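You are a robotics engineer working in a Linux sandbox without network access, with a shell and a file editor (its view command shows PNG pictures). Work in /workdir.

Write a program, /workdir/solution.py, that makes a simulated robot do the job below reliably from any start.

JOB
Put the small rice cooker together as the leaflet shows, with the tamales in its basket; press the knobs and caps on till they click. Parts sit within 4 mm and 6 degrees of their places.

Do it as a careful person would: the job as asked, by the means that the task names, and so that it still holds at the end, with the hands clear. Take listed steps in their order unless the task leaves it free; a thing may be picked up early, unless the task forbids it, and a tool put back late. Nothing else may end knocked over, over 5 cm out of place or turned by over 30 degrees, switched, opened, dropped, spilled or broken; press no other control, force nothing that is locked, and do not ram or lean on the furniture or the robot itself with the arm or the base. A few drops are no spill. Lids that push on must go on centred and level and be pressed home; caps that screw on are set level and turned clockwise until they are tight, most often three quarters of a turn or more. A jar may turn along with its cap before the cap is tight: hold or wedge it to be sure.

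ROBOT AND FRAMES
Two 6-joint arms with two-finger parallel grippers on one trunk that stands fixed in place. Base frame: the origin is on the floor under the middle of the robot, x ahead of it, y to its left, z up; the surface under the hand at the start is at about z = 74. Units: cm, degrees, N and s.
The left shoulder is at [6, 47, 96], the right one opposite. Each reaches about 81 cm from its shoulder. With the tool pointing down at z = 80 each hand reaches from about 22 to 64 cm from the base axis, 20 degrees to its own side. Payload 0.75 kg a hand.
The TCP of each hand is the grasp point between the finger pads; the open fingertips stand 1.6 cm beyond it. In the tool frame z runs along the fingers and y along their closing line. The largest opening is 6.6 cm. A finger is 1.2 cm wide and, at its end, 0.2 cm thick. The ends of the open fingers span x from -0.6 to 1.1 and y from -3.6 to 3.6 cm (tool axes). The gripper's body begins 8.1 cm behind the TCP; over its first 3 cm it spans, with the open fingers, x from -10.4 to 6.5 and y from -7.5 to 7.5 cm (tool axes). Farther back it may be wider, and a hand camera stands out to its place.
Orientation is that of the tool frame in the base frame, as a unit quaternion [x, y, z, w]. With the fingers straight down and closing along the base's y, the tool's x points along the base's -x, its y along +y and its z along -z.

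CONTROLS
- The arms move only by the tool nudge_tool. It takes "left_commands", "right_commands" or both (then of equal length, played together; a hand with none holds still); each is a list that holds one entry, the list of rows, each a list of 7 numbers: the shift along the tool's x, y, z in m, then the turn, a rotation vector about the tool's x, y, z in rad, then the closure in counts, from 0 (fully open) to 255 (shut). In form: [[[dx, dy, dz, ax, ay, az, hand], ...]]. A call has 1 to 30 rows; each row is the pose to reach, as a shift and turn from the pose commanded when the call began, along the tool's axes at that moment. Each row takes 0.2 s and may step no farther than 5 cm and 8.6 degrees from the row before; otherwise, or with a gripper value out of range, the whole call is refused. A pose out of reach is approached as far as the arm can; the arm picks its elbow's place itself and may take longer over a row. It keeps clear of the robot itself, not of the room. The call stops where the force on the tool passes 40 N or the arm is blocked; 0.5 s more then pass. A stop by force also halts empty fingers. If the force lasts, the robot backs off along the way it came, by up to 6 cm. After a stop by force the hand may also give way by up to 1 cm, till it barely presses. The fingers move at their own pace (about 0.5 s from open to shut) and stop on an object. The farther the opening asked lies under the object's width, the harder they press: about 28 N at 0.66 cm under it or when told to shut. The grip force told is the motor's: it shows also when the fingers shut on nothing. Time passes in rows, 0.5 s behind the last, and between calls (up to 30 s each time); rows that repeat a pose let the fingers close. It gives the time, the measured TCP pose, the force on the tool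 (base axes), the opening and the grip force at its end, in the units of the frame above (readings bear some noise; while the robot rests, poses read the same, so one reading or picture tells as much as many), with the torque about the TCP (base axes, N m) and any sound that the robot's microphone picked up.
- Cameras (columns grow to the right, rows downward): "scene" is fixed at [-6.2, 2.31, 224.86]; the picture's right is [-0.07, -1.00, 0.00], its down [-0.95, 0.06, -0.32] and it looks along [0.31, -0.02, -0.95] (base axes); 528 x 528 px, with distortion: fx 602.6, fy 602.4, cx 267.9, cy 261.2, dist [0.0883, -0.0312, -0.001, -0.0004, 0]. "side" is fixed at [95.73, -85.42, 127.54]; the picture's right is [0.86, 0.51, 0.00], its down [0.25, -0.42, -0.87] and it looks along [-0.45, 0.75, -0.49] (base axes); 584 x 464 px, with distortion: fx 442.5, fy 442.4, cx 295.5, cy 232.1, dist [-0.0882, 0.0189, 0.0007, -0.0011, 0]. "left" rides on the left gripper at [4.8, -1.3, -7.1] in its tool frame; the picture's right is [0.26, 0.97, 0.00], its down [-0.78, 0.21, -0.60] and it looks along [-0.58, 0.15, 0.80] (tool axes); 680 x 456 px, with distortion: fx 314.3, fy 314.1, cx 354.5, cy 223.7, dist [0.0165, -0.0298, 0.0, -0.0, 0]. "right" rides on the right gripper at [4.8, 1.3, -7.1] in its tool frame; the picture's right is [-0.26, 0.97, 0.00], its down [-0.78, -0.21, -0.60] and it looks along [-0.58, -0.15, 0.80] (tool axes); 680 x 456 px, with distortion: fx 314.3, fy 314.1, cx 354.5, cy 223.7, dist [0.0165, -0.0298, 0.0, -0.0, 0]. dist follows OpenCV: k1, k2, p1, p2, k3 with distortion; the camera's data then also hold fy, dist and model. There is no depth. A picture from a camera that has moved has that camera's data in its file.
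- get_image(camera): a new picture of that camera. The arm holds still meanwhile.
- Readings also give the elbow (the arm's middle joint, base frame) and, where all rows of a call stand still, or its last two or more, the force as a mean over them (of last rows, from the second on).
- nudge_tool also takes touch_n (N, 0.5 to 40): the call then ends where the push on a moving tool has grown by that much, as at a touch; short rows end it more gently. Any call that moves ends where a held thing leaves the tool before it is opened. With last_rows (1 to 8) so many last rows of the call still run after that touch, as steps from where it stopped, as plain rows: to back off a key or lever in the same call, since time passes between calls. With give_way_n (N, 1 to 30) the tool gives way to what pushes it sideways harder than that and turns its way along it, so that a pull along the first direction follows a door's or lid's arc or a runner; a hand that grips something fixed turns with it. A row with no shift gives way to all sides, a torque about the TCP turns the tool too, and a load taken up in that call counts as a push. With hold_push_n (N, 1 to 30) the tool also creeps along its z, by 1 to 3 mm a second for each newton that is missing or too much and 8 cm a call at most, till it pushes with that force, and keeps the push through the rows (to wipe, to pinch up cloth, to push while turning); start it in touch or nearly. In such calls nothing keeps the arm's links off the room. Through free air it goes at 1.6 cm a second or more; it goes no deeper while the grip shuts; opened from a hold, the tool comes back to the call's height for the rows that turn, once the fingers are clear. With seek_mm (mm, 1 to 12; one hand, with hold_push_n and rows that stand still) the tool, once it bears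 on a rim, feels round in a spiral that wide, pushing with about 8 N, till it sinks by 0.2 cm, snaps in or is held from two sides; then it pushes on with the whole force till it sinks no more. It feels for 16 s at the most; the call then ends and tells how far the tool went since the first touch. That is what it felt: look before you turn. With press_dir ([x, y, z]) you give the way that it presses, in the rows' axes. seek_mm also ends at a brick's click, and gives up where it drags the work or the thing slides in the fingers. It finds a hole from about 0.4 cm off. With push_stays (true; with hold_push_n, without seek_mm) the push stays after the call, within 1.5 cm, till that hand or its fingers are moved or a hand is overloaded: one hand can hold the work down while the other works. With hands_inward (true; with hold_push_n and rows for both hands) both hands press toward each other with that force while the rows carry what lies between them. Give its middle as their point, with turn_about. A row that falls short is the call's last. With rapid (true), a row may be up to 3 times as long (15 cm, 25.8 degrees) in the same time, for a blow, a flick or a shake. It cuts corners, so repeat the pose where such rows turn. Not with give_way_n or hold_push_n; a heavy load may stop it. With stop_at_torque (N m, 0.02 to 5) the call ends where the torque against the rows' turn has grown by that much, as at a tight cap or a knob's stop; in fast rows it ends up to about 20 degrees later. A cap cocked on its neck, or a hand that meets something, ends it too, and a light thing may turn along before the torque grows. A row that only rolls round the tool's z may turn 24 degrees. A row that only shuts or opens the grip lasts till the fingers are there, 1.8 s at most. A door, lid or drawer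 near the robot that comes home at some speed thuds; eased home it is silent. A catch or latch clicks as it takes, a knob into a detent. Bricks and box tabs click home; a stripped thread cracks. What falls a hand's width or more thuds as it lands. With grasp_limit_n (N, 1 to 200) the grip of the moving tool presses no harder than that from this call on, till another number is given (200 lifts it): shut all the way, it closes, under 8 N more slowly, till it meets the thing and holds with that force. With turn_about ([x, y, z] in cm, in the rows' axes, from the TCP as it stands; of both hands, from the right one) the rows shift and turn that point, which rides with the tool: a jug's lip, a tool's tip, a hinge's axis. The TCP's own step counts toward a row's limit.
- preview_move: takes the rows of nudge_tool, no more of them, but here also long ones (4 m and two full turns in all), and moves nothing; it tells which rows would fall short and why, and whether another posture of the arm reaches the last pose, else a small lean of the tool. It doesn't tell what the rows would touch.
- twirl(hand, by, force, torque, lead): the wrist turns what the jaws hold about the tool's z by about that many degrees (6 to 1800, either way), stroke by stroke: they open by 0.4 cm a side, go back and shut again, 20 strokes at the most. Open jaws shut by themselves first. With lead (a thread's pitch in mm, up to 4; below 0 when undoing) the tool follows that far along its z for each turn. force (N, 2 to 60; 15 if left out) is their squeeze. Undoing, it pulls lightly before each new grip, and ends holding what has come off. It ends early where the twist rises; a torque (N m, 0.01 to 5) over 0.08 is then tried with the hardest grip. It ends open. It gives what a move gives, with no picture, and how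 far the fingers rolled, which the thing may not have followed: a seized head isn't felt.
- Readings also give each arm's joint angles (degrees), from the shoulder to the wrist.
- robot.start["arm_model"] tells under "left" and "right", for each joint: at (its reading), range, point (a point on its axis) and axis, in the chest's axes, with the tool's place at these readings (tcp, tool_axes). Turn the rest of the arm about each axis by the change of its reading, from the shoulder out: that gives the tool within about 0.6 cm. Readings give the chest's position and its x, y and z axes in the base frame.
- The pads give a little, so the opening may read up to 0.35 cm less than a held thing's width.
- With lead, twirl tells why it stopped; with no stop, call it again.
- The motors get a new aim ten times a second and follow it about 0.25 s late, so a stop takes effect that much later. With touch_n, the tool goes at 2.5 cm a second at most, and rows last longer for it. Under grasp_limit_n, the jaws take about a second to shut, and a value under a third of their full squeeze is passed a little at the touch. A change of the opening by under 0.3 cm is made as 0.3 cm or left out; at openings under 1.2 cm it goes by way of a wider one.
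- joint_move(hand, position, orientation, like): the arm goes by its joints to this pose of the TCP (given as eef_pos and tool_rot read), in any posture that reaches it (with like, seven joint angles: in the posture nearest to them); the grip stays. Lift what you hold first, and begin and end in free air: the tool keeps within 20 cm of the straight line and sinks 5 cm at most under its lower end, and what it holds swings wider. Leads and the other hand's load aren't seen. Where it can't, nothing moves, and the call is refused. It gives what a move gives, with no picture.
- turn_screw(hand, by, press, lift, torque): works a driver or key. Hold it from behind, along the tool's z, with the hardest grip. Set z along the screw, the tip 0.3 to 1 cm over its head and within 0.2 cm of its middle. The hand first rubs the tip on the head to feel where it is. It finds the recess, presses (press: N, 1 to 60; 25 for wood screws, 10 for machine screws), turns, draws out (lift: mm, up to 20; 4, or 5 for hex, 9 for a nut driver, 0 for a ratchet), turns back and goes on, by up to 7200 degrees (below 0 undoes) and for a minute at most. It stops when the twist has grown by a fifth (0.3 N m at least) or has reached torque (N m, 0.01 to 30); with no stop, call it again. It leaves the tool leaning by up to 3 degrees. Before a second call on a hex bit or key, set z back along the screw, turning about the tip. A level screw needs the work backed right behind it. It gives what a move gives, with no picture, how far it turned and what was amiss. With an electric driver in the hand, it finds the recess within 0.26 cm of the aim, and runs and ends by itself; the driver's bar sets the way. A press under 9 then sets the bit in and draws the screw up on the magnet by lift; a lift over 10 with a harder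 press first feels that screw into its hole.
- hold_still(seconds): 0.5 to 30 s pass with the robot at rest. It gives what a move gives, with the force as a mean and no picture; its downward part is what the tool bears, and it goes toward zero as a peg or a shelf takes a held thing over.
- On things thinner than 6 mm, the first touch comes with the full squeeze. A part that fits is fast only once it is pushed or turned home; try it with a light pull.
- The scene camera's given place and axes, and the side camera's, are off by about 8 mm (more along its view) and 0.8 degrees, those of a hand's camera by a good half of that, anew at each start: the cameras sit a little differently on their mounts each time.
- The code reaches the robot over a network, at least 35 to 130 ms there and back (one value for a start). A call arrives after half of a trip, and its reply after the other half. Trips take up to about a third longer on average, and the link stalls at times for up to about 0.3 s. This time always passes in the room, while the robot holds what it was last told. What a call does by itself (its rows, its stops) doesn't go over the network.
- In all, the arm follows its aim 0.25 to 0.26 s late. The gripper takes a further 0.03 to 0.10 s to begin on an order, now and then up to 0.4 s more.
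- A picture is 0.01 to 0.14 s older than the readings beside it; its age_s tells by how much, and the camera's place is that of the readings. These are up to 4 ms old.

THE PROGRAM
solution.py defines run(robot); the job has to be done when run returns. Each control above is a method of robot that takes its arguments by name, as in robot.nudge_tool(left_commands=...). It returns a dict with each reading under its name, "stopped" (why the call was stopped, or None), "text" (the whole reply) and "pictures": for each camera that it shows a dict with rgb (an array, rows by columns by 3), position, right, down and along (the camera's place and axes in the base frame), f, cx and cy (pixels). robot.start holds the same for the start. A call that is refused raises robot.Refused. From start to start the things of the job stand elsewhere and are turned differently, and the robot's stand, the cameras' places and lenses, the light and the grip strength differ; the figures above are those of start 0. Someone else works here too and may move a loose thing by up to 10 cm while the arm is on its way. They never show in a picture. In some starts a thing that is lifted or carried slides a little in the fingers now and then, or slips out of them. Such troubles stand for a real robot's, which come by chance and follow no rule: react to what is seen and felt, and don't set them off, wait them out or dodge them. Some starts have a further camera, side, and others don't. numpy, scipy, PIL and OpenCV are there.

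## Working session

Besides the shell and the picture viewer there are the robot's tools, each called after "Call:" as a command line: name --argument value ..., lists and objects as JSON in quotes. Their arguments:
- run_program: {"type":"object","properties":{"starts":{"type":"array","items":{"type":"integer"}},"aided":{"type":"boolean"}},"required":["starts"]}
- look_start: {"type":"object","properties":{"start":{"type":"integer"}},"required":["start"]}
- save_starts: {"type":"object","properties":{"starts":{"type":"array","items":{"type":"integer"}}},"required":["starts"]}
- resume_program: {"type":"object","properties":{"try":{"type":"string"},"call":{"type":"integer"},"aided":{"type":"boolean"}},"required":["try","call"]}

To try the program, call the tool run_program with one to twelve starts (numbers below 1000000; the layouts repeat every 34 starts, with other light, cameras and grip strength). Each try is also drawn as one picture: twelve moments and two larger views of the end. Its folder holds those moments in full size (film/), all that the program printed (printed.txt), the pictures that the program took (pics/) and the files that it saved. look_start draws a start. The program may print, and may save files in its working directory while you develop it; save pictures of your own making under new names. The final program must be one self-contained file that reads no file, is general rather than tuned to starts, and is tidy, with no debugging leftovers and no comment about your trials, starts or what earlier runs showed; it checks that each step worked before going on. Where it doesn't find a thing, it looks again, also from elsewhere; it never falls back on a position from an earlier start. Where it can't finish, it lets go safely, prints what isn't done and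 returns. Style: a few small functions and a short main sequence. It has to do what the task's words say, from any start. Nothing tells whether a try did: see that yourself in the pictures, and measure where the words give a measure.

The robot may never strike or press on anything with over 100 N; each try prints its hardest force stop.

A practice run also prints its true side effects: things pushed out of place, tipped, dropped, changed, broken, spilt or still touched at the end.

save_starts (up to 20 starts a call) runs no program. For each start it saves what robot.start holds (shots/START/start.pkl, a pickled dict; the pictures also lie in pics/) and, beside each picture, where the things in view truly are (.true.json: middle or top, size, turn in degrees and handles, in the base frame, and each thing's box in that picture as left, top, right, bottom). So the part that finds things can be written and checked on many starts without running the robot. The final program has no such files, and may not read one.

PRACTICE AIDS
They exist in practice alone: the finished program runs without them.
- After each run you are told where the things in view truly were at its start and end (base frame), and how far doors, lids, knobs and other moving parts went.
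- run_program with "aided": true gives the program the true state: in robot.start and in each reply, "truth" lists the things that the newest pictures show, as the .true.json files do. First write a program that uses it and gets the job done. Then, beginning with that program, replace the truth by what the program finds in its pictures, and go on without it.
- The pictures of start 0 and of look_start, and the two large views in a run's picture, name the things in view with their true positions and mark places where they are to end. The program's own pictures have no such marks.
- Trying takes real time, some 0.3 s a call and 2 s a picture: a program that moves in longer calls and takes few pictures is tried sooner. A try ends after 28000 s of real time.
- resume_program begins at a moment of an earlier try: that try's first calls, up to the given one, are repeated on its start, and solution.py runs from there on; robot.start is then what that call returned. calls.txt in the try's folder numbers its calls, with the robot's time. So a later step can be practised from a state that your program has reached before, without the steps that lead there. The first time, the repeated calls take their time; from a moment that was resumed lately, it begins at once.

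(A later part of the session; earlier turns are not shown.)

Call:
run_program --starts '[1114,286,264,332,321,333,338,316,331,340,341,343]' --aided true

```text
start 1114: the program ran to its end; ended at 1017 s after 683 calls; force stops 0; side effects: none; picture: runs/040_start1114/film.png
truly, at the start (base frame, cm): small cooker body middle [46.9, -3.3, 79.7], turned -87.0 degrees; small inner pot middle [55.4, 22.0, 79.1], turned -90.0 degrees; steamer basket middle [58.5, -35.6, 76.9], turned 61.0 degrees; tamale middle [30.8, 5.5, 75.1], turned 85.0 degrees; tamale middle [36.4, 20.7, 75.5], turned -104.0 degrees; tamale middle [62.1, 36.4, 75.5], turned -97.0 degrees; inner lid middle [34.4, -48.5, 77.0], turned 164.0 degrees; outer lid middle [40.0, 35.4, 76.4], turned -90.0 degrees; float valve middle [51.4, 42.9, 75.7], turned 136.0 degrees; drip cup middle [39.8, -33.5, 76.8], turned -57.0 degrees; paddle holder middle [44.3, -26.6, 77.4], turned -166.0 degrees; rice paddle middle [51.5, -59.3, 74.9], turned -26.0 degrees; lid knob middle [54.2, 54.6, 75.1], turned -158.0 degrees; vent cap middle [67.3, -12.1, 74.8], turned 48.0 degrees; timer knob middle [30.1, -10.9, 74.9], turned -79.0 degrees; button cap middle [27.9, 33.0, 74.8], turned -72.0 degrees
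truly, at the end (base frame, cm): small cooker body middle [46.8, -3.2, 79.7], turned -88.0 degrees; small inner pot middle [49.7, -3.2, 82.7], turned -180.0 degrees; steamer basket middle [49.6, -3.3, 89.1], turned 93.0 degrees; tamale middle [53.9, -3.3, 89.0], turned 91.0 degrees; tamale middle [45.3, -3.5, 89.0], turned -86.0 degrees; inner lid middle [49.6, -3.4, 93.5], turned -100.0 degrees; outer lid middle [49.6, -3.3, 93.1], turned -88.0 degrees; float valve middle [49.4, 2.1, 93.6], turned 19.0 degrees; drip cup middle [39.8, -33.5, 76.8], turned -57.0 degrees; paddle holder middle [42.4, -15.3, 77.0], turned 143.0 degrees; rice paddle middle [51.5, -59.3, 74.9], turned -26.0 degrees; lid knob middle [49.6, -3.4, 96.2], turned 79.0 degrees; vent cap middle [49.8, -8.8, 94.4], turned 12.0 degrees; timer knob middle [36.5, -1.0, 78.9], turned -166.0 degrees; button cap middle [36.7, -6.2, 78.8], turned -130.0 degrees; pot mat middle [47.4, 29.0, 74.7], turned -90.0 degrees

start 286: the program ran to its end; ended at 906 s after 603 calls; force stops 0; side effects: none; picture: runs/040_start286/film.png
truly, at the start (base frame, cm): small cooker body middle [47.4, -1.9, 79.7], turned -90.0 degrees; small inner pot middle [56.2, 26.9, 79.1], turned -173.0 degrees; steamer basket middle [62.3, -25.7, 76.9], turned -85.0 degrees; tamale middle [31.4, 14.6, 75.5], turned -42.0 degrees; tamale middle [38.2, 18.5, 75.5], turned -90.0 degrees; tamale middle [43.3, 18.5, 75.5], turned -90.0 degrees; inner lid middle [38.3, -44.1, 77.0], turned 101.0 degrees; outer lid middle [36.8, 41.5, 76.3], turned 93.0 degrees; float valve middle [67.2, 37.2, 75.3], turned -96.0 degrees; drip cup middle [39.3, -25.0, 76.8], turned -85.0 degrees; paddle holder middle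 [52.8, -41.3, 77.4], turned -166.0 degrees; rice paddle middle [49.2, -57.0, 74.9], turned -15.0 degrees; lid knob middle [59.8, 53.1, 75.1], turned -143.0 degrees; vent cap middle [67.8, -43.8, 74.8], turned 50.0 degrees; timer knob middle [31.0, -1.7, 74.9], turned 128.0 degrees; button cap middle [54.9, 44.1, 75.2], turned -165.0 degrees
truly, at the end (base frame, cm): small cooker body middle [47.4, -1.9, 79.7], turned -90.0 degrees; small inner pot middle [50.2, -2.0, 82.7], turned 98.0 degrees; steamer basket middle [50.0, -2.0, 89.1], turned -90.0 degrees; tamale middle [50.1, -2.2, 89.0], turned -92.0 degrees; tamale middle [45.9, -2.1, 89.0], turned -90.0 degrees; tamale middle [54.2, -2.1, 89.0], turned -91.0 degrees; inner lid middle [49.9, -2.2, 93.5], turned 61.0 degrees; outer lid middle [50.0, -2.1, 93.1], turned -91.0 degrees; float valve middle [50.0, 3.3, 93.6], turned -78.0 degrees; drip cup middle [41.7, 7.2, 81.6], turned 165.0 degrees; paddle holder middle [41.6, -11.4, 80.9], turned 112.0 degrees; rice paddle middle [41.6, -11.5, 86.9], turned 138.0 degrees; lid knob middle [49.9, -2.2, 96.2], turned 127.0 degrees; vent cap middle [49.9, -7.6, 94.4], turned 62.0 degrees; timer knob middle [37.2, 0.5, 78.9], turned 50.0 degrees; button cap middle [37.2, -4.7, 78.8], turned 104.0 degrees

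start 264: the program ran to its end; ended at 840 s after 542 calls; force stops 0; side effects: none; picture: runs/040_start264/film.png
truly, at the start (base frame, cm): small cooker body middle [46.9, -3.3, 79.7], turned -87.0 degrees; small inner pot middle [55.4, 22.0, 79.1], turned -90.0 degrees; steamer basket middle [58.5, -35.6, 76.9], turned 61.0 degrees; tamale middle [30.8, 5.5, 75.1], turned 85.0 degrees; tamale middle [36.4, 20.7, 75.5], turned -104.0 degrees; tamale middle [62.1, 36.4, 75.5], turned -97.0 degrees; inner lid middle [34.4, -48.5, 77.0], turned 164.0 degrees; outer lid middle [40.0, 35.4, 76.4], turned -90.0 degrees; float valve middle [51.4, 42.9, 75.7], turned 136.0 degrees; drip cup middle [39.8, -33.5, 76.8], turned -57.0 degrees; paddle holder middle [44.3, -26.6, 77.4], turned -166.0 degrees; rice paddle middle [51.5, -59.3, 74.9], turned -26.0 degrees; lid knob middle [54.2, 54.6, 75.1], turned -158.0 degrees; vent cap middle [67.3, -12.1, 74.8], turned 48.0 degrees; timer knob middle [30.1, -10.9, 74.9], turned -79.0 degrees; button cap middle [27.9, 33.0, 74.8], turned -72.0 degrees
truly, at the end (base frame, cm): small cooker body middle [46.9, -3.3, 79.7], turned -87.0 degrees; small inner pot middle [49.6, -3.2, 82.7], turned -178.0 degrees; steamer basket middle [49.6, -3.3, 89.1], turned 93.0 degrees; tamale middle [53.9, -3.3, 89.0], turned 92.0 degrees; tamale middle [45.6, -3.5, 89.0], turned -85.0 degrees; inner lid middle [49.5, -3.4, 93.5], turned -101.0 degrees; outer lid middle [49.5, -3.3, 93.1], turned -87.0 degrees; float valve middle [49.3, 2.2, 93.6], turned 18.0 degrees; drip cup middle [40.7, 5.5, 81.6], turned -4.0 degrees; paddle holder middle [41.6, -12.9, 80.9], turned 107.0 degrees; rice paddle middle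 [41.7, -12.8, 86.9], turned 141.0 degrees; lid knob middle [49.5, -3.4, 96.2], turned 45.0 degrees; vent cap middle [49.8, -8.8, 94.4], turned 12.0 degrees; timer knob middle [36.6, -1.3, 78.9], turned -167.0 degrees; button cap middle [36.8, -6.5, 78.8], turned -129.0 degrees; pot mat middle [47.4, 29.0, 74.7], turned -90.0 degrees

start 332: the program ran to its end; ended at 948 s after 620 calls; force stops 0; side effects: none; picture: runs/040_start332/film.png
truly, at the start (base frame, cm): small cooker body middle [46.9, -3.3, 79.7], turned -87.0 degrees; small inner pot middle [55.4, 22.0, 79.1], turned -90.0 degrees; steamer basket middle [58.5, -35.6, 76.9], turned 61.0 degrees; tamale middle [30.8, 5.5, 75.1], turned 85.0 degrees; tamale middle [36.4, 20.7, 75.5], turned -104.0 degrees; tamale middle [62.1, 36.4, 75.5], turned -97.0 degrees; inner lid middle [34.4, -48.5, 77.0], turned 164.0 degrees; outer lid middle [40.0, 35.4, 76.4], turned -90.0 degrees; float valve middle [51.4, 42.9, 75.7], turned 136.0 degrees; drip cup middle [39.8, -33.5, 76.8], turned -57.0 degrees; paddle holder middle [44.3, -26.6, 77.4], turned -166.0 degrees; rice paddle middle [51.5, -59.3, 74.9], turned -26.0 degrees; lid knob middle [54.2, 54.6, 75.1], turned -158.0 degrees; vent cap middle [67.3, -12.1, 74.8], turned 48.0 degrees; timer knob middle [30.1, -10.9, 74.9], turned -79.0 degrees; button cap middle [27.9, 33.0, 74.8], turned -72.0 degrees
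truly, at the end (base frame, cm): small cooker body middle [46.9, -3.3, 79.7], turned -87.0 degrees; small inner pot middle [49.5, -3.3, 82.7], turned -177.0 degrees; steamer basket middle [49.6, -3.3, 89.1], turned 92.0 degrees; tamale middle [53.9, -3.2, 89.0], turned 92.0 degrees; tamale middle [45.5, -3.4, 89.0], turned -88.0 degrees; inner lid middle [49.5, -3.4, 93.5], turned -103.0 degrees; outer lid middle [49.5, -3.3, 93.1], turned -87.0 degrees; float valve middle [49.3, 2.2, 93.6], turned 51.0 degrees; drip cup middle [40.8, 5.6, 81.6], turned -4.0 degrees; paddle holder middle [41.6, -13.0, 80.9], turned 108.0 degrees; rice paddle middle [41.7, -13.0, 86.9], turned 143.0 degrees; lid knob middle [49.5, -3.4, 96.2], turned 118.0 degrees; vent cap middle [49.8, -8.8, 94.4], turned 12.0 degrees; timer knob middle [36.6, -1.3, 78.9], turned -166.0 degrees; button cap middle [36.8, -6.5, 78.8], turned -139.0 degrees; pot mat middle [47.4, 29.0, 74.7], turned -90.0 degrees

start 321: the program ran to its end; ended at 985 s after 673 calls; force stops 0; side effects: none; picture: runs/040_start321/film.png
truly, at the start (base frame, cm): small cooker body middle [44.9, -4.1, 79.7], turned -89.0 degrees; small inner pot middle [54.1, 19.5, 79.1], turned -91.0 degrees; steamer basket middle [53.2, -28.7, 76.9], turned -87.0 degrees; tamale middle [31.8, 16.3, 75.5], turned -91.0 degrees; tamale middle [28.5, -2.2, 75.1], turned -98.0 degrees; tamale middle [38.3, 14.7, 75.5], turned 109.0 degrees; inner lid middle [38.3, -43.1, 77.0], turned -87.0 degrees; outer lid middle [38.9, 33.1, 76.4], turned -91.0 degrees; float valve middle [62.4, 53.8, 75.3], turned 71.0 degrees; drip cup middle [32.3, -30.4, 76.8], turned -87.0 degrees; paddle holder middle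 [38.6, -25.7, 77.4], turned -87.0 degrees; rice paddle middle [66.7, -58.0, 74.9], turned 38.0 degrees; lid knob middle [52.2, 42.8, 75.4], turned 56.0 degrees; vent cap middle [54.3, -40.3, 75.2], turned -50.0 degrees; timer knob middle [29.0, -10.8, 74.9], turned -15.0 degrees; button cap middle [57.5, 32.7, 75.2], turned -93.0 degrees
truly, at the end (base frame, cm): small cooker body middle [44.9, -4.2, 79.7], turned -88.0 degrees; small inner pot middle [47.7, -4.2, 82.7], turned -178.0 degrees; steamer basket middle [47.6, -4.3, 89.1], turned 91.0 degrees; tamale middle [51.7, -4.0, 88.9], turned -89.0 degrees; tamale middle [43.4, -4.3, 88.9], turned -89.0 degrees; tamale middle [47.4, -4.3, 88.9], turned 91.0 degrees; inner lid middle [47.5, -4.3, 93.5], turned -144.0 degrees; outer lid middle [47.5, -4.2, 93.1], turned -89.0 degrees; float valve middle [47.4, 1.2, 93.5], turned -18.0 degrees; drip cup middle [38.8, 4.8, 81.6], turned -55.0 degrees; paddle holder middle [39.5, -13.7, 80.9], turned -178.0 degrees; rice paddle middle [39.6, -13.6, 86.9], turned 140.0 degrees; lid knob middle [47.5, -4.3, 96.2], turned 54.0 degrees; vent cap middle [47.5, -9.7, 94.4], turned -137.0 degrees; timer knob middle [34.6, -2.0, 78.9], turned -25.0 degrees; button cap middle [34.8, -7.2, 78.8], turned 149.0 degrees

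start 333: the program ran to its end; ended at 909 s after 571 calls; force stops 0; side effects: none; picture: runs/040_start333/film.png
truly, at the start (base frame, cm): small cooker body middle [52.4, 3.1, 79.7], turned -90.0 degrees; small inner pot middle [60.4, 27.0, 79.1], turned -90.0 degrees; steamer basket middle [59.5, -19.2, 76.9], turned -175.0 degrees; tamale middle [36.6, 25.1, 75.5], turned 136.0 degrees; tamale middle [43.2, 23.5, 75.5], turned -90.0 degrees; tamale middle [34.9, 9.3, 75.1], turned 115.0 degrees; inner lid middle [47.4, -46.1, 76.9], turned 32.0 degrees; outer lid middle [45.0, 40.4, 76.4], turned -90.0 degrees; float valve middle [67.2, 44.6, 75.7], turned 94.0 degrees; drip cup middle [41.6, -23.4, 76.8], turned 6.0 degrees; paddle holder middle [45.5, -14.7, 77.4], turned 95.0 degrees; rice paddle middle [58.2, -51.8, 74.9], turned -19.0 degrees; lid knob middle [63.6, 55.7, 75.1], turned 117.0 degrees; vent cap middle [74.3, -43.3, 74.8], turned -169.0 degrees; timer knob middle [35.2, -15.4, 75.2], turned 146.0 degrees; lid mat middle [52.4, -28.0, 75.9], turned -90.0 degrees
truly, at the end (base frame, cm): small cooker body middle [52.4, 3.1, 79.7], turned -90.0 degrees; small inner pot middle [55.1, 3.0, 82.7], turned -180.0 degrees; steamer basket middle [55.1, 2.9, 89.1], turned -91.0 degrees; tamale middle [50.7, 3.0, 89.0], turned 90.0 degrees; tamale middle [59.2, 2.9, 89.0], turned -90.0 degrees; tamale middle [55.1, 2.8, 89.0], turned 90.0 degrees; inner lid middle [55.0, 2.8, 93.5], turned 161.0 degrees; outer lid middle [55.0, 2.8, 93.1], turned -90.0 degrees; float valve middle [55.0, 8.4, 93.6], turned 26.0 degrees; drip cup middle [46.7, 12.2, 81.6], turned -90.0 degrees; paddle holder middle [46.6, -6.3, 80.9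], turned 3.0 degrees; rice paddle middle [46.6, -6.2, 86.9], turned 138.0 degrees; lid knob middle [55.0, 2.8, 96.2], turned 27.0 degrees; vent cap middle [55.0, -2.7, 94.4], turned -160.0 degrees; timer knob middle [42.2, 5.6, 78.9], turned 54.0 degrees; button cap middle [42.2, 0.4, 78.8], turned 131.0 degrees

start 338: the program ran to its end; ended at 898 s after 569 calls; force stops 0; side effects: none; picture: runs/040_start338/film.png
truly, at the start (base frame, cm): small cooker body middle [48.5, -1.3, 79.7], turned -90.0 degrees; small inner pot middle [55.1, 21.0, 79.1], turned -91.0 degrees; steamer basket middle [53.8, -25.7, 76.9], turned -87.0 degrees; tamale middle [31.5, 19.8, 75.5], turned -71.0 degrees; tamale middle [60.4, 33.3, 75.5], turned 144.0 degrees; tamale middle [30.4, -10.2, 75.1], turned 107.0 degrees; inner lid middle [47.1, -47.2, 77.0], turned -7.0 degrees; outer lid middle [39.9, 34.6, 76.4], turned -91.0 degrees; float valve middle [47.3, 47.0, 75.3], turned 76.0 degrees; drip cup middle [29.3, -37.4, 76.7], turned 110.0 degrees; paddle holder middle [40.2, -33.5, 77.4], turned 54.0 degrees; rice paddle middle [72.7, -44.2, 74.9], turned -82.0 degrees; lid knob middle [62.0, 41.4, 75.5], turned -155.0 degrees; vent cap middle [70.7, -53.6, 74.8], turned 156.0 degrees; timer knob middle [39.7, -27.8, 75.3], turned 9.0 degrees; button cap middle [52.6, 53.3, 74.8], turned -124.0 degrees
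truly, at the end (base frame, cm): small cooker body middle [48.5, -1.3, 79.7], turned -90.0 degrees; small inner pot middle [51.2, -1.4, 82.7], turned -42.0 degrees; steamer basket middle [51.2, -1.3, 89.1], turned -89.0 degrees; tamale middle [51.2, -1.3, 89.0], turned -89.0 degrees; tamale middle [55.2, -1.3, 89.0], turned 91.0 degrees; inner lid middle [51.1, -1.4, 93.5], turned -45.0 degrees; outer lid middle [51.2, -1.3, 93.1], turned -90.0 degrees; float valve middle [51.1, 4.2, 93.6], turned 2.0 degrees; drip cup middle [42.7, 7.9, 81.6], turned -147.0 degrees; paddle holder middle [42.9, -10.7, 80.9], turned -27.0 degrees; rice paddle middle [42.9, -10.6, 86.9], turned -42.0 degrees; lid knob middle [51.1, -1.4, 96.2], turned 115.0 degrees; vent cap middle [51.2, -6.8, 94.4], turned 166.0 degrees; timer knob middle [38.3, 1.1, 78.9], turned 39.0 degrees; button cap middle [38.3, -4.1, 78.8], turned 137.0 degrees; pot mat middle [47.2, 28.1, 74.7], turned -91.0 degrees

start 316: the program ran to its end; ended at 926 s after 625 calls; force stops 0; side effects: none; picture: runs/040_start316/film.png
truly, at the start (base frame, cm): small cooker body middle [49.6, 3.2, 79.7], turned -172.0 degrees; small inner pot middle [55.4, 27.0, 79.1], turned -90.0 degrees; steamer basket middle [55.2, -21.2, 76.9], turned -90.0 degrees; tamale middle [33.1, 23.5, 75.5], turned -90.0 degrees; tamale middle [38.2, 23.5, 75.5], turned -90.0 degrees; tamale middle [43.3, 23.5, 75.5], turned -90.0 degrees; inner lid middle [35.5, -35.7, 77.0], turned 95.0 degrees; outer lid middle [40.0, 40.4, 76.4], turned -90.0 degrees; float valve middle [58.7, 56.9, 75.3], turned 135.0 degrees; drip cup middle [37.4, -14.9, 76.8], turned -14.0 degrees; paddle holder middle [30.9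, -4.9, 77.0], turned -156.0 degrees; rice paddle middle [69.9, -19.0, 82.5], turned -154.0 degrees; lid knob middle [52.0, 54.7, 75.1], turned 46.0 degrees; vent cap middle [53.8, -46.1, 74.8], turned -141.0 degrees; timer knob middle [31.3, -14.2, 75.3], turned 56.0 degrees; button cap middle [61.4, 40.4, 75.2], turned 177.0 degrees
truly, at the end (base frame, cm): small cooker body middle [45.9, 4.8, 79.7], turned -84.0 degrees; small inner pot middle [48.7, 5.0, 82.7], turned -177.0 degrees; steamer basket middle [48.7, 4.8, 89.1], turned -85.0 degrees; tamale middle [44.6, 4.5, 89.0], turned -85.0 degrees; tamale middle [53.1, 5.1, 89.0], turned -85.0 degrees; tamale middle [48.7, 4.7, 89.0], turned -85.0 degrees; inner lid middle [48.7, 4.8, 93.5], turned 38.0 degrees; outer lid middle [48.7, 4.9, 93.1], turned -84.0 degrees; float valve middle [48.1, 10.3, 93.6], turned 60.0 degrees; drip cup middle [39.2, 13.2, 81.6], turned -48.0 degrees; paddle holder middle [41.2, -5.4, 80.9], turned 126.0 degrees; rice paddle middle [41.3, -5.3, 86.9], turned -37.0 degrees; lid knob middle [48.7, 4.8, 96.2], turned -42.0 degrees; vent cap middle [49.2, -0.6, 94.4], turned 154.0 degrees; timer knob middle [35.5, 6.1, 78.9], turned 72.0 degrees; button cap middle [36.0, 1.0, 78.8], turned -164.0 degrees

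start 331: the program ran to its end; ended at 959 s after 604 calls; force stops 0; side effects: none; picture: runs/040_start331/film.png
truly, at the start (base frame, cm): small cooker body middle [47.8, -3.1, 79.7], turned -90.0 degrees; small inner pot middle [54.7, 23.4, 79.1], turned -91.0 degrees; steamer basket middle [55.4, -28.3, 76.9], turned -87.0 degrees; tamale middle [54.1, 35.4, 75.5], turned -12.0 degrees; tamale middle [37.5, 20.1, 75.5], turned -91.0 degrees; tamale middle [42.6, 20.0, 75.5], turned -91.0 degrees; inner lid middle [36.8, -45.8, 77.0], turned 8.0 degrees; outer lid middle [39.4, 37.0, 76.4], turned -91.0 degrees; float valve middle [55.4, 39.0, 75.2], turned -111.0 degrees; drip cup middle [32.8, -25.8, 76.8], turned -63.0 degrees; paddle holder middle [40.1, -28.9, 77.4], turned -73.0 degrees; rice paddle middle [69.1, -13.3, 82.5], turned 17.0 degrees; lid knob middle [59.4, 41.9, 75.5], turned -91.0 degrees; vent cap middle [63.8, -51.1, 75.1], turned -44.0 degrees; timer knob middle [30.8, -10.4, 74.9], turned 125.0 degrees; button cap middle [68.0, 48.3, 74.8], turned 174.0 degrees
truly, at the end (base frame, cm): small cooker body middle [47.3, -3.0, 79.7], turned -93.0 degrees; small inner pot middle [49.9, -3.2, 82.7], turned 177.0 degrees; steamer basket middle [49.8, -3.3, 89.1], turned -93.0 degrees; tamale middle [49.8, -3.2, 89.0], turned -94.0 degrees; tamale middle [45.7, -3.0, 89.0], turned -93.0 degrees; inner lid middle [49.8, -3.4, 93.5], turned 86.0 degrees; outer lid middle [49.8, -3.4, 93.1], turned -95.0 degrees; float valve middle [50.3, 2.0, 93.6], turned -95.0 degrees; drip cup middle [42.0, 6.4, 81.6], turned -18.0 degrees; paddle holder middle [41.0, -12.1, 80.9], turned -167.0 degrees; rice paddle middle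 [41.1, -12.0, 86.9], turned -45.0 degrees; lid knob middle [49.8, -3.4, 96.2], turned 176.0 degrees; vent cap middle [49.4, -8.9, 94.4], turned -69.0 degrees; timer knob middle [37.2, 0.0, 78.9], turned 32.0 degrees; button cap middle [36.9, -5.2, 78.8], turned 104.0 degrees; pot mat middle [46.8, 30.5, 74.7], turned -91.0 degrees

start 340: the program ran to its end; ended at 976 s after 658 calls; force stops 0; side effects: none; picture: runs/040_start340/film.png
truly, at the start (base frame, cm): small cooker body middle [49.1, -0.1, 79.7], turned -90.0 degrees; small inner pot middle [55.4, 22.0, 79.1], turned -90.0 degrees; steamer basket middle [60.3, -22.9, 76.9], turned 95.0 degrees; tamale middle [30.8, 21.5, 75.5], turned -170.0 degrees; tamale middle [53.5, 47.6, 75.4], turned 60.0 degrees; tamale middle [42.1, 26.2, 75.5], turned -180.0 degrees; inner lid middle [36.1, -39.0, 77.0], turned 38.0 degrees; outer lid middle [35.6, 39.6, 76.3], turned 6.0 degrees; float valve middle [64.6, 36.8, 75.3], turned -113.0 degrees; drip cup middle [31.8, -23.1, 76.8], turned 86.0 degrees; paddle holder middle [41.4, -22.2, 77.4], turned -91.0 degrees; rice paddle middle [62.3, -42.9, 82.9], turned -174.0 degrees; lid knob middle [52.7, 37.7, 75.5], turned -125.0 degrees; vent cap middle [57.2, -55.7, 74.8], turned 122.0 degrees; timer knob middle [32.4, 4.4, 74.9], turned 115.0 degrees; button cap middle [60.4, 32.3, 75.2], turned -88.0 degrees
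truly, at the end (base frame, cm): small cooker body middle [49.1, -0.1, 79.7], turned -90.0 degrees; small inner pot middle [51.6, -0.1, 82.7], turned -178.0 degrees; steamer basket middle [51.6, -0.2, 89.1], turned 90.0 degrees; tamale middle [51.7, -0.3, 88.9], turned -90.0 degrees; tamale middle [47.6, -0.3, 88.9], turned -90.0 degrees; tamale middle [56.0, -0.4, 88.9], turned 90.0 degrees; inner lid middle [51.7, -0.2, 93.5], turned 128.0 degrees; outer lid middle [51.7, -0.2, 93.1], turned -91.0 degrees; float valve middle [51.9, 5.3, 93.5], turned -146.0 degrees; drip cup middle [43.4, 9.0, 81.6], turned -43.0 degrees; paddle holder middle [43.3, -9.5, 80.9], turned 180.0 degrees; rice paddle middle [43.3, -9.4, 86.9], turned 139.0 degrees; lid knob middle [51.7, -0.2, 96.2], turned 145.0 degrees; vent cap middle [51.6, -5.7, 94.4], turned 64.0 degrees; timer knob middle [38.9, 2.4, 78.9], turned 25.0 degrees; button cap middle [38.9, -2.8, 78.8], turned -48.0 degrees

start 341: the program ran to its end; ended at 857 s after 557 calls; force stops 0; side effects: none; picture: runs/040_start341/film.png
truly, at the start (base frame, cm): small cooker body middle [47.4, -1.9, 79.7], turned -90.0 degrees; small inner pot middle [55.4, 22.0, 79.1], turned -90.0 degrees; steamer basket middle [55.2, -26.2, 76.9], turned -90.0 degrees; tamale middle [30.7, 13.7, 75.5], turned 179.0 degrees; tamale middle [38.2, 18.5, 75.5], turned -90.0 degrees; tamale middle [43.3, 18.5, 75.5], turned -90.0 degrees; inner lid middle [35.5, -40.8, 77.0], turned 167.0 degrees; outer lid middle [37.1, 35.9, 76.4], turned -177.0 degrees; float valve middle [49.0, 11.8, 75.3], turned -90.0 degrees; drip cup middle [52.5, -40.3, 76.8], turned 113.0 degrees; paddle holder middle [30.1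, -9.2, 77.0], turned -63.0 degrees; rice paddle middle [66.6, -40.4, 82.5], turned -9.0 degrees; lid knob middle [50.2, 44.0, 75.5], turned 83.0 degrees; vent cap middle [61.8, -51.0, 74.8], turned 99.0 degrees; timer knob middle [37.3, -26.7, 75.3], turned -95.0 degrees; button cap middle [62.3, 53.5, 74.8], turned -91.0 degrees
truly, at the end (base frame, cm): small cooker body middle [47.4, -2.0, 79.7], turned -90.0 degrees; small inner pot middle [49.9, -2.1, 82.7], turned -160.0 degrees; steamer basket middle [49.9, -2.2, 89.1], turned -90.0 degrees; tamale middle [50.0, -2.0, 89.0], turned -91.0 degrees; tamale middle [45.9, -2.2, 89.0], turned -90.0 degrees; tamale middle [54.3, -2.1, 89.0], turned -88.0 degrees; inner lid middle [50.0, -2.3, 93.5], turned -116.0 degrees; outer lid middle [50.1, -2.2, 93.1], turned -90.0 degrees; float valve middle [50.1, 3.3, 93.6], turned -20.0 degrees; drip cup middle [41.6, 7.2, 81.6], turned 173.0 degrees; paddle holder middle [41.8, -11.4, 80.9], turned -153.0 degrees; rice paddle middle [41.7, -11.3, 86.9], turned 139.0 degrees; lid knob middle [50.0, -2.3, 96.2], turned 72.0 degrees; vent cap middle [50.1, -7.7, 94.4], turned 45.0 degrees; timer knob middle [37.2, 0.5, 78.9], turned 174.0 degrees; button cap middle [37.2, -4.7, 78.8], turned 178.0 degrees

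start 343: the program did not end by itself; ended at 780 s after 514 calls; force stops 0; side effects: none; picture: runs/040_start343/film.png
truly, at the start (base frame, cm): small cooker body middle [52.9, 3.3, 79.7], turned -89.0 degrees; small inner pot middle [61.6, 26.6, 79.1], turned -86.0 degrees; steamer basket middle [60.2, -21.2, 76.9], turned -90.0 degrees; tamale middle [39.6, 21.6, 75.5], turned -86.0 degrees; tamale middle [44.7, 21.9, 75.5], turned -86.0 degrees; tamale middle [49.7, 22.3, 75.5], turned -86.0 degrees; inner lid middle [43.0, -43.3, 77.0], turned 160.0 degrees; outer lid middle [45.3, 38.9, 76.4], turned -86.0 degrees; float valve middle [42.1, 55.5, 75.3], turned 54.0 degrees; drip cup middle [37.5, -18.5, 76.8], turned -136.0 degrees; paddle holder middle [45.8, -17.5, 77.4], turned -90.0 degrees; rice paddle middle [76.2, -40.1, 82.5], turned 160.0 degrees; lid knob middle [61.6, 43.8, 75.5], turned 89.0 degrees; vent cap middle [63.3, -48.7, 74.8], turned -131.0 degrees; timer knob middle [36.2, -5.7, 74.9], turned 125.0 degrees; button cap middle [68.7, 38.4, 75.2], turned 32.0 degrees
truly, at the end (base frame, cm): small cooker body middle [53.0, 3.3, 79.7], turned -89.0 degrees; small inner pot middle [55.5, 3.3, 82.7], turned -177.0 degrees; steamer basket middle [55.4, 3.3, 89.1], turned -89.0 degrees; tamale middle [55.6, 3.2, 89.0], turned -90.0 degrees; tamale middle [59.8, 3.3, 89.0], turned -91.0 degrees; tamale middle [51.4, 3.2, 89.0], turned -90.0 degrees; inner lid middle [55.4, 3.1, 93.5], turned -69.0 degrees; outer lid middle [55.4, 3.2, 93.1], turned -89.0 degrees; float valve middle [49.0, 55.2, 74.8], turned 90.0 degrees; drip cup middle [37.5, -18.5, 76.8], turned -136.0 degrees; paddle holder middle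 [45.8, -17.5, 77.4], turned -90.0 degrees; rice paddle middle [76.2, -40.1, 82.5], turned 160.0 degrees; lid knob middle [61.6, 43.8, 75.5], turned 89.0 degrees; vent cap middle [63.3, -48.7, 74.8], turned -131.0 degrees; timer knob middle [42.7, 5.6, 78.9], turned 86.0 degrees; button cap middle [42.8, 0.4, 78.8], turned 43.0 degrees
1 -0.04] [-0.2 -0.2  0.2]
[453] cooker body 0.71 298
[453] cooker basket 0.72 87
[453] placed inner lid 0.50/0.50  off [0.02 0.06 0.04] t0.2 y0.0 | err [0.02 0.03 0.02] T0 z4.3
[453] final inner lid 0.45  off [0.04 0.06 0.01] t0.4 y0.0 | err [ 0.04  0.03 -0.01] T0 z4.3
[453] checkpoint 453 t=675
[453] plan outer lid left 0.36 True  tilt 40.0 lean 0.0 0.0 -0.3 roll 0.0
[458] pick outer lid 0.71/0.42  | err [-0.09 -0.13 -0.87] T0 dy1
[460] pick outer lid 0.66/0.27  | err [-0.09 -0.16 -0.89] T0 dy1
[461] grip 3.35 33.3 [-0.04  0.04 -0.13] [-8.2, -0.3, 5.1]
[463] held outer lid 0.59/0.27  | err [-0.2  -0.19 -0.86] T1 dy0 hand [ 0.03 -0.01  0.01] [ 0.9 -0.2  0.6]
[468] cooker body 0.65 283
[468] cooker inner lid 0.49 125
[468] held outer lid 0.64/0.30  | err [-0.02  0.04 -0.87] T1 dy0 hand [ 0.03 -0.01  0.03] [ 0.9 -0.1  0.6]
[468] over outer lid 0.00/0.30  off [0.13 0.23 7.19] t0.8 y0.0 | err [-0.07  0.05 -0.81] T1 dy0 z7.3 hand [ 0.03 -0.01  0.03] [ 0.9 -0.1  0.6]
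[471] cooker body 0.64 279
[471] cooker inner lid 0.5 92
[471] held outer lid 0.62/0.27  | err [-0.03 -0.02 -0.86] T0 dy-0 hand [ 0.03 -0.02  0.04] [ 0.9 -0.1  0.7]
[471] over outer lid 0.00/0.27  off [0.1  0.04 5.4 ] t0.2 y0.3 | err [-0.09 -0.   -0.8 ] T0 dy-0 z5.6 hand [ 0.03 -0.02  0.04] [ 0.9 -0.1  0.7]
[474] peck [-0.1   0.01  1.64] of 1.9999999999999858 F -1.5 [3.6, -1.1, 1.9]
[476] down outer lid 0.00  off [-0.01  0.09 -0.04] t0.2 y0.1 hand [ 0.03 -0.02  0.04] [ 0.9 -0.1  0.7]
[478] cooker body 0.67 274
[478] cooker inner lid 0.46 60
[478] held outer lid 0.64/0.36  | err [ 0.02  0.03 -0.85] T0 dy0 hand [ 0.03 -0.02  0.03] [ 0.9 -0.1  0.7]
[478] over outer lid 0.00/0.36  off [0.07 0.09 0.01] t0.2 y0.2 | err [ 0.16  0.07 -0.79] T0 dy0 z0.1 hand [ 0.03 -0.02  0.03] [ 0.9 -0.1  0.7]
[484] cooker body 0.7 300
[484] cooker inner lid 0.43 61
[484] placed outer lid 0.67/0.45  off [0.01 0.05 0.01] t0.2 y0.4 | err [ 0.12  0.03 -0.79] T0 dy0 z0.2
[484] final outer lid 0.42  off [0.02 0.04 0.  ] t0.3 y0.3 | err [ 0.12  0.03 -0.8 ] T0 dy0 z0.2
[484] checkpoint 484 t=721
[484] plan float valve left 0.2 True  tilt 25.0 lean 0.0 0.0 0.0 roll 0.0
[489] pick float valve 0.02/0.02  | err [-0.6  -7.    0.51] T90
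[489] TROUBLE the float valve is not where it was
[497] search float valve 2 0.41 [45.77 55.11 74.99] 90.0
[497] checkpoint 497 t=749
[497] TROUBLE no arm can take the float valve to its place
[503] search float valve 2 0.38 [47.46 55.13 74.13] 4.0
[507] search float valve 4 0.38 [47.46 55.13 74.13] 4.0
```

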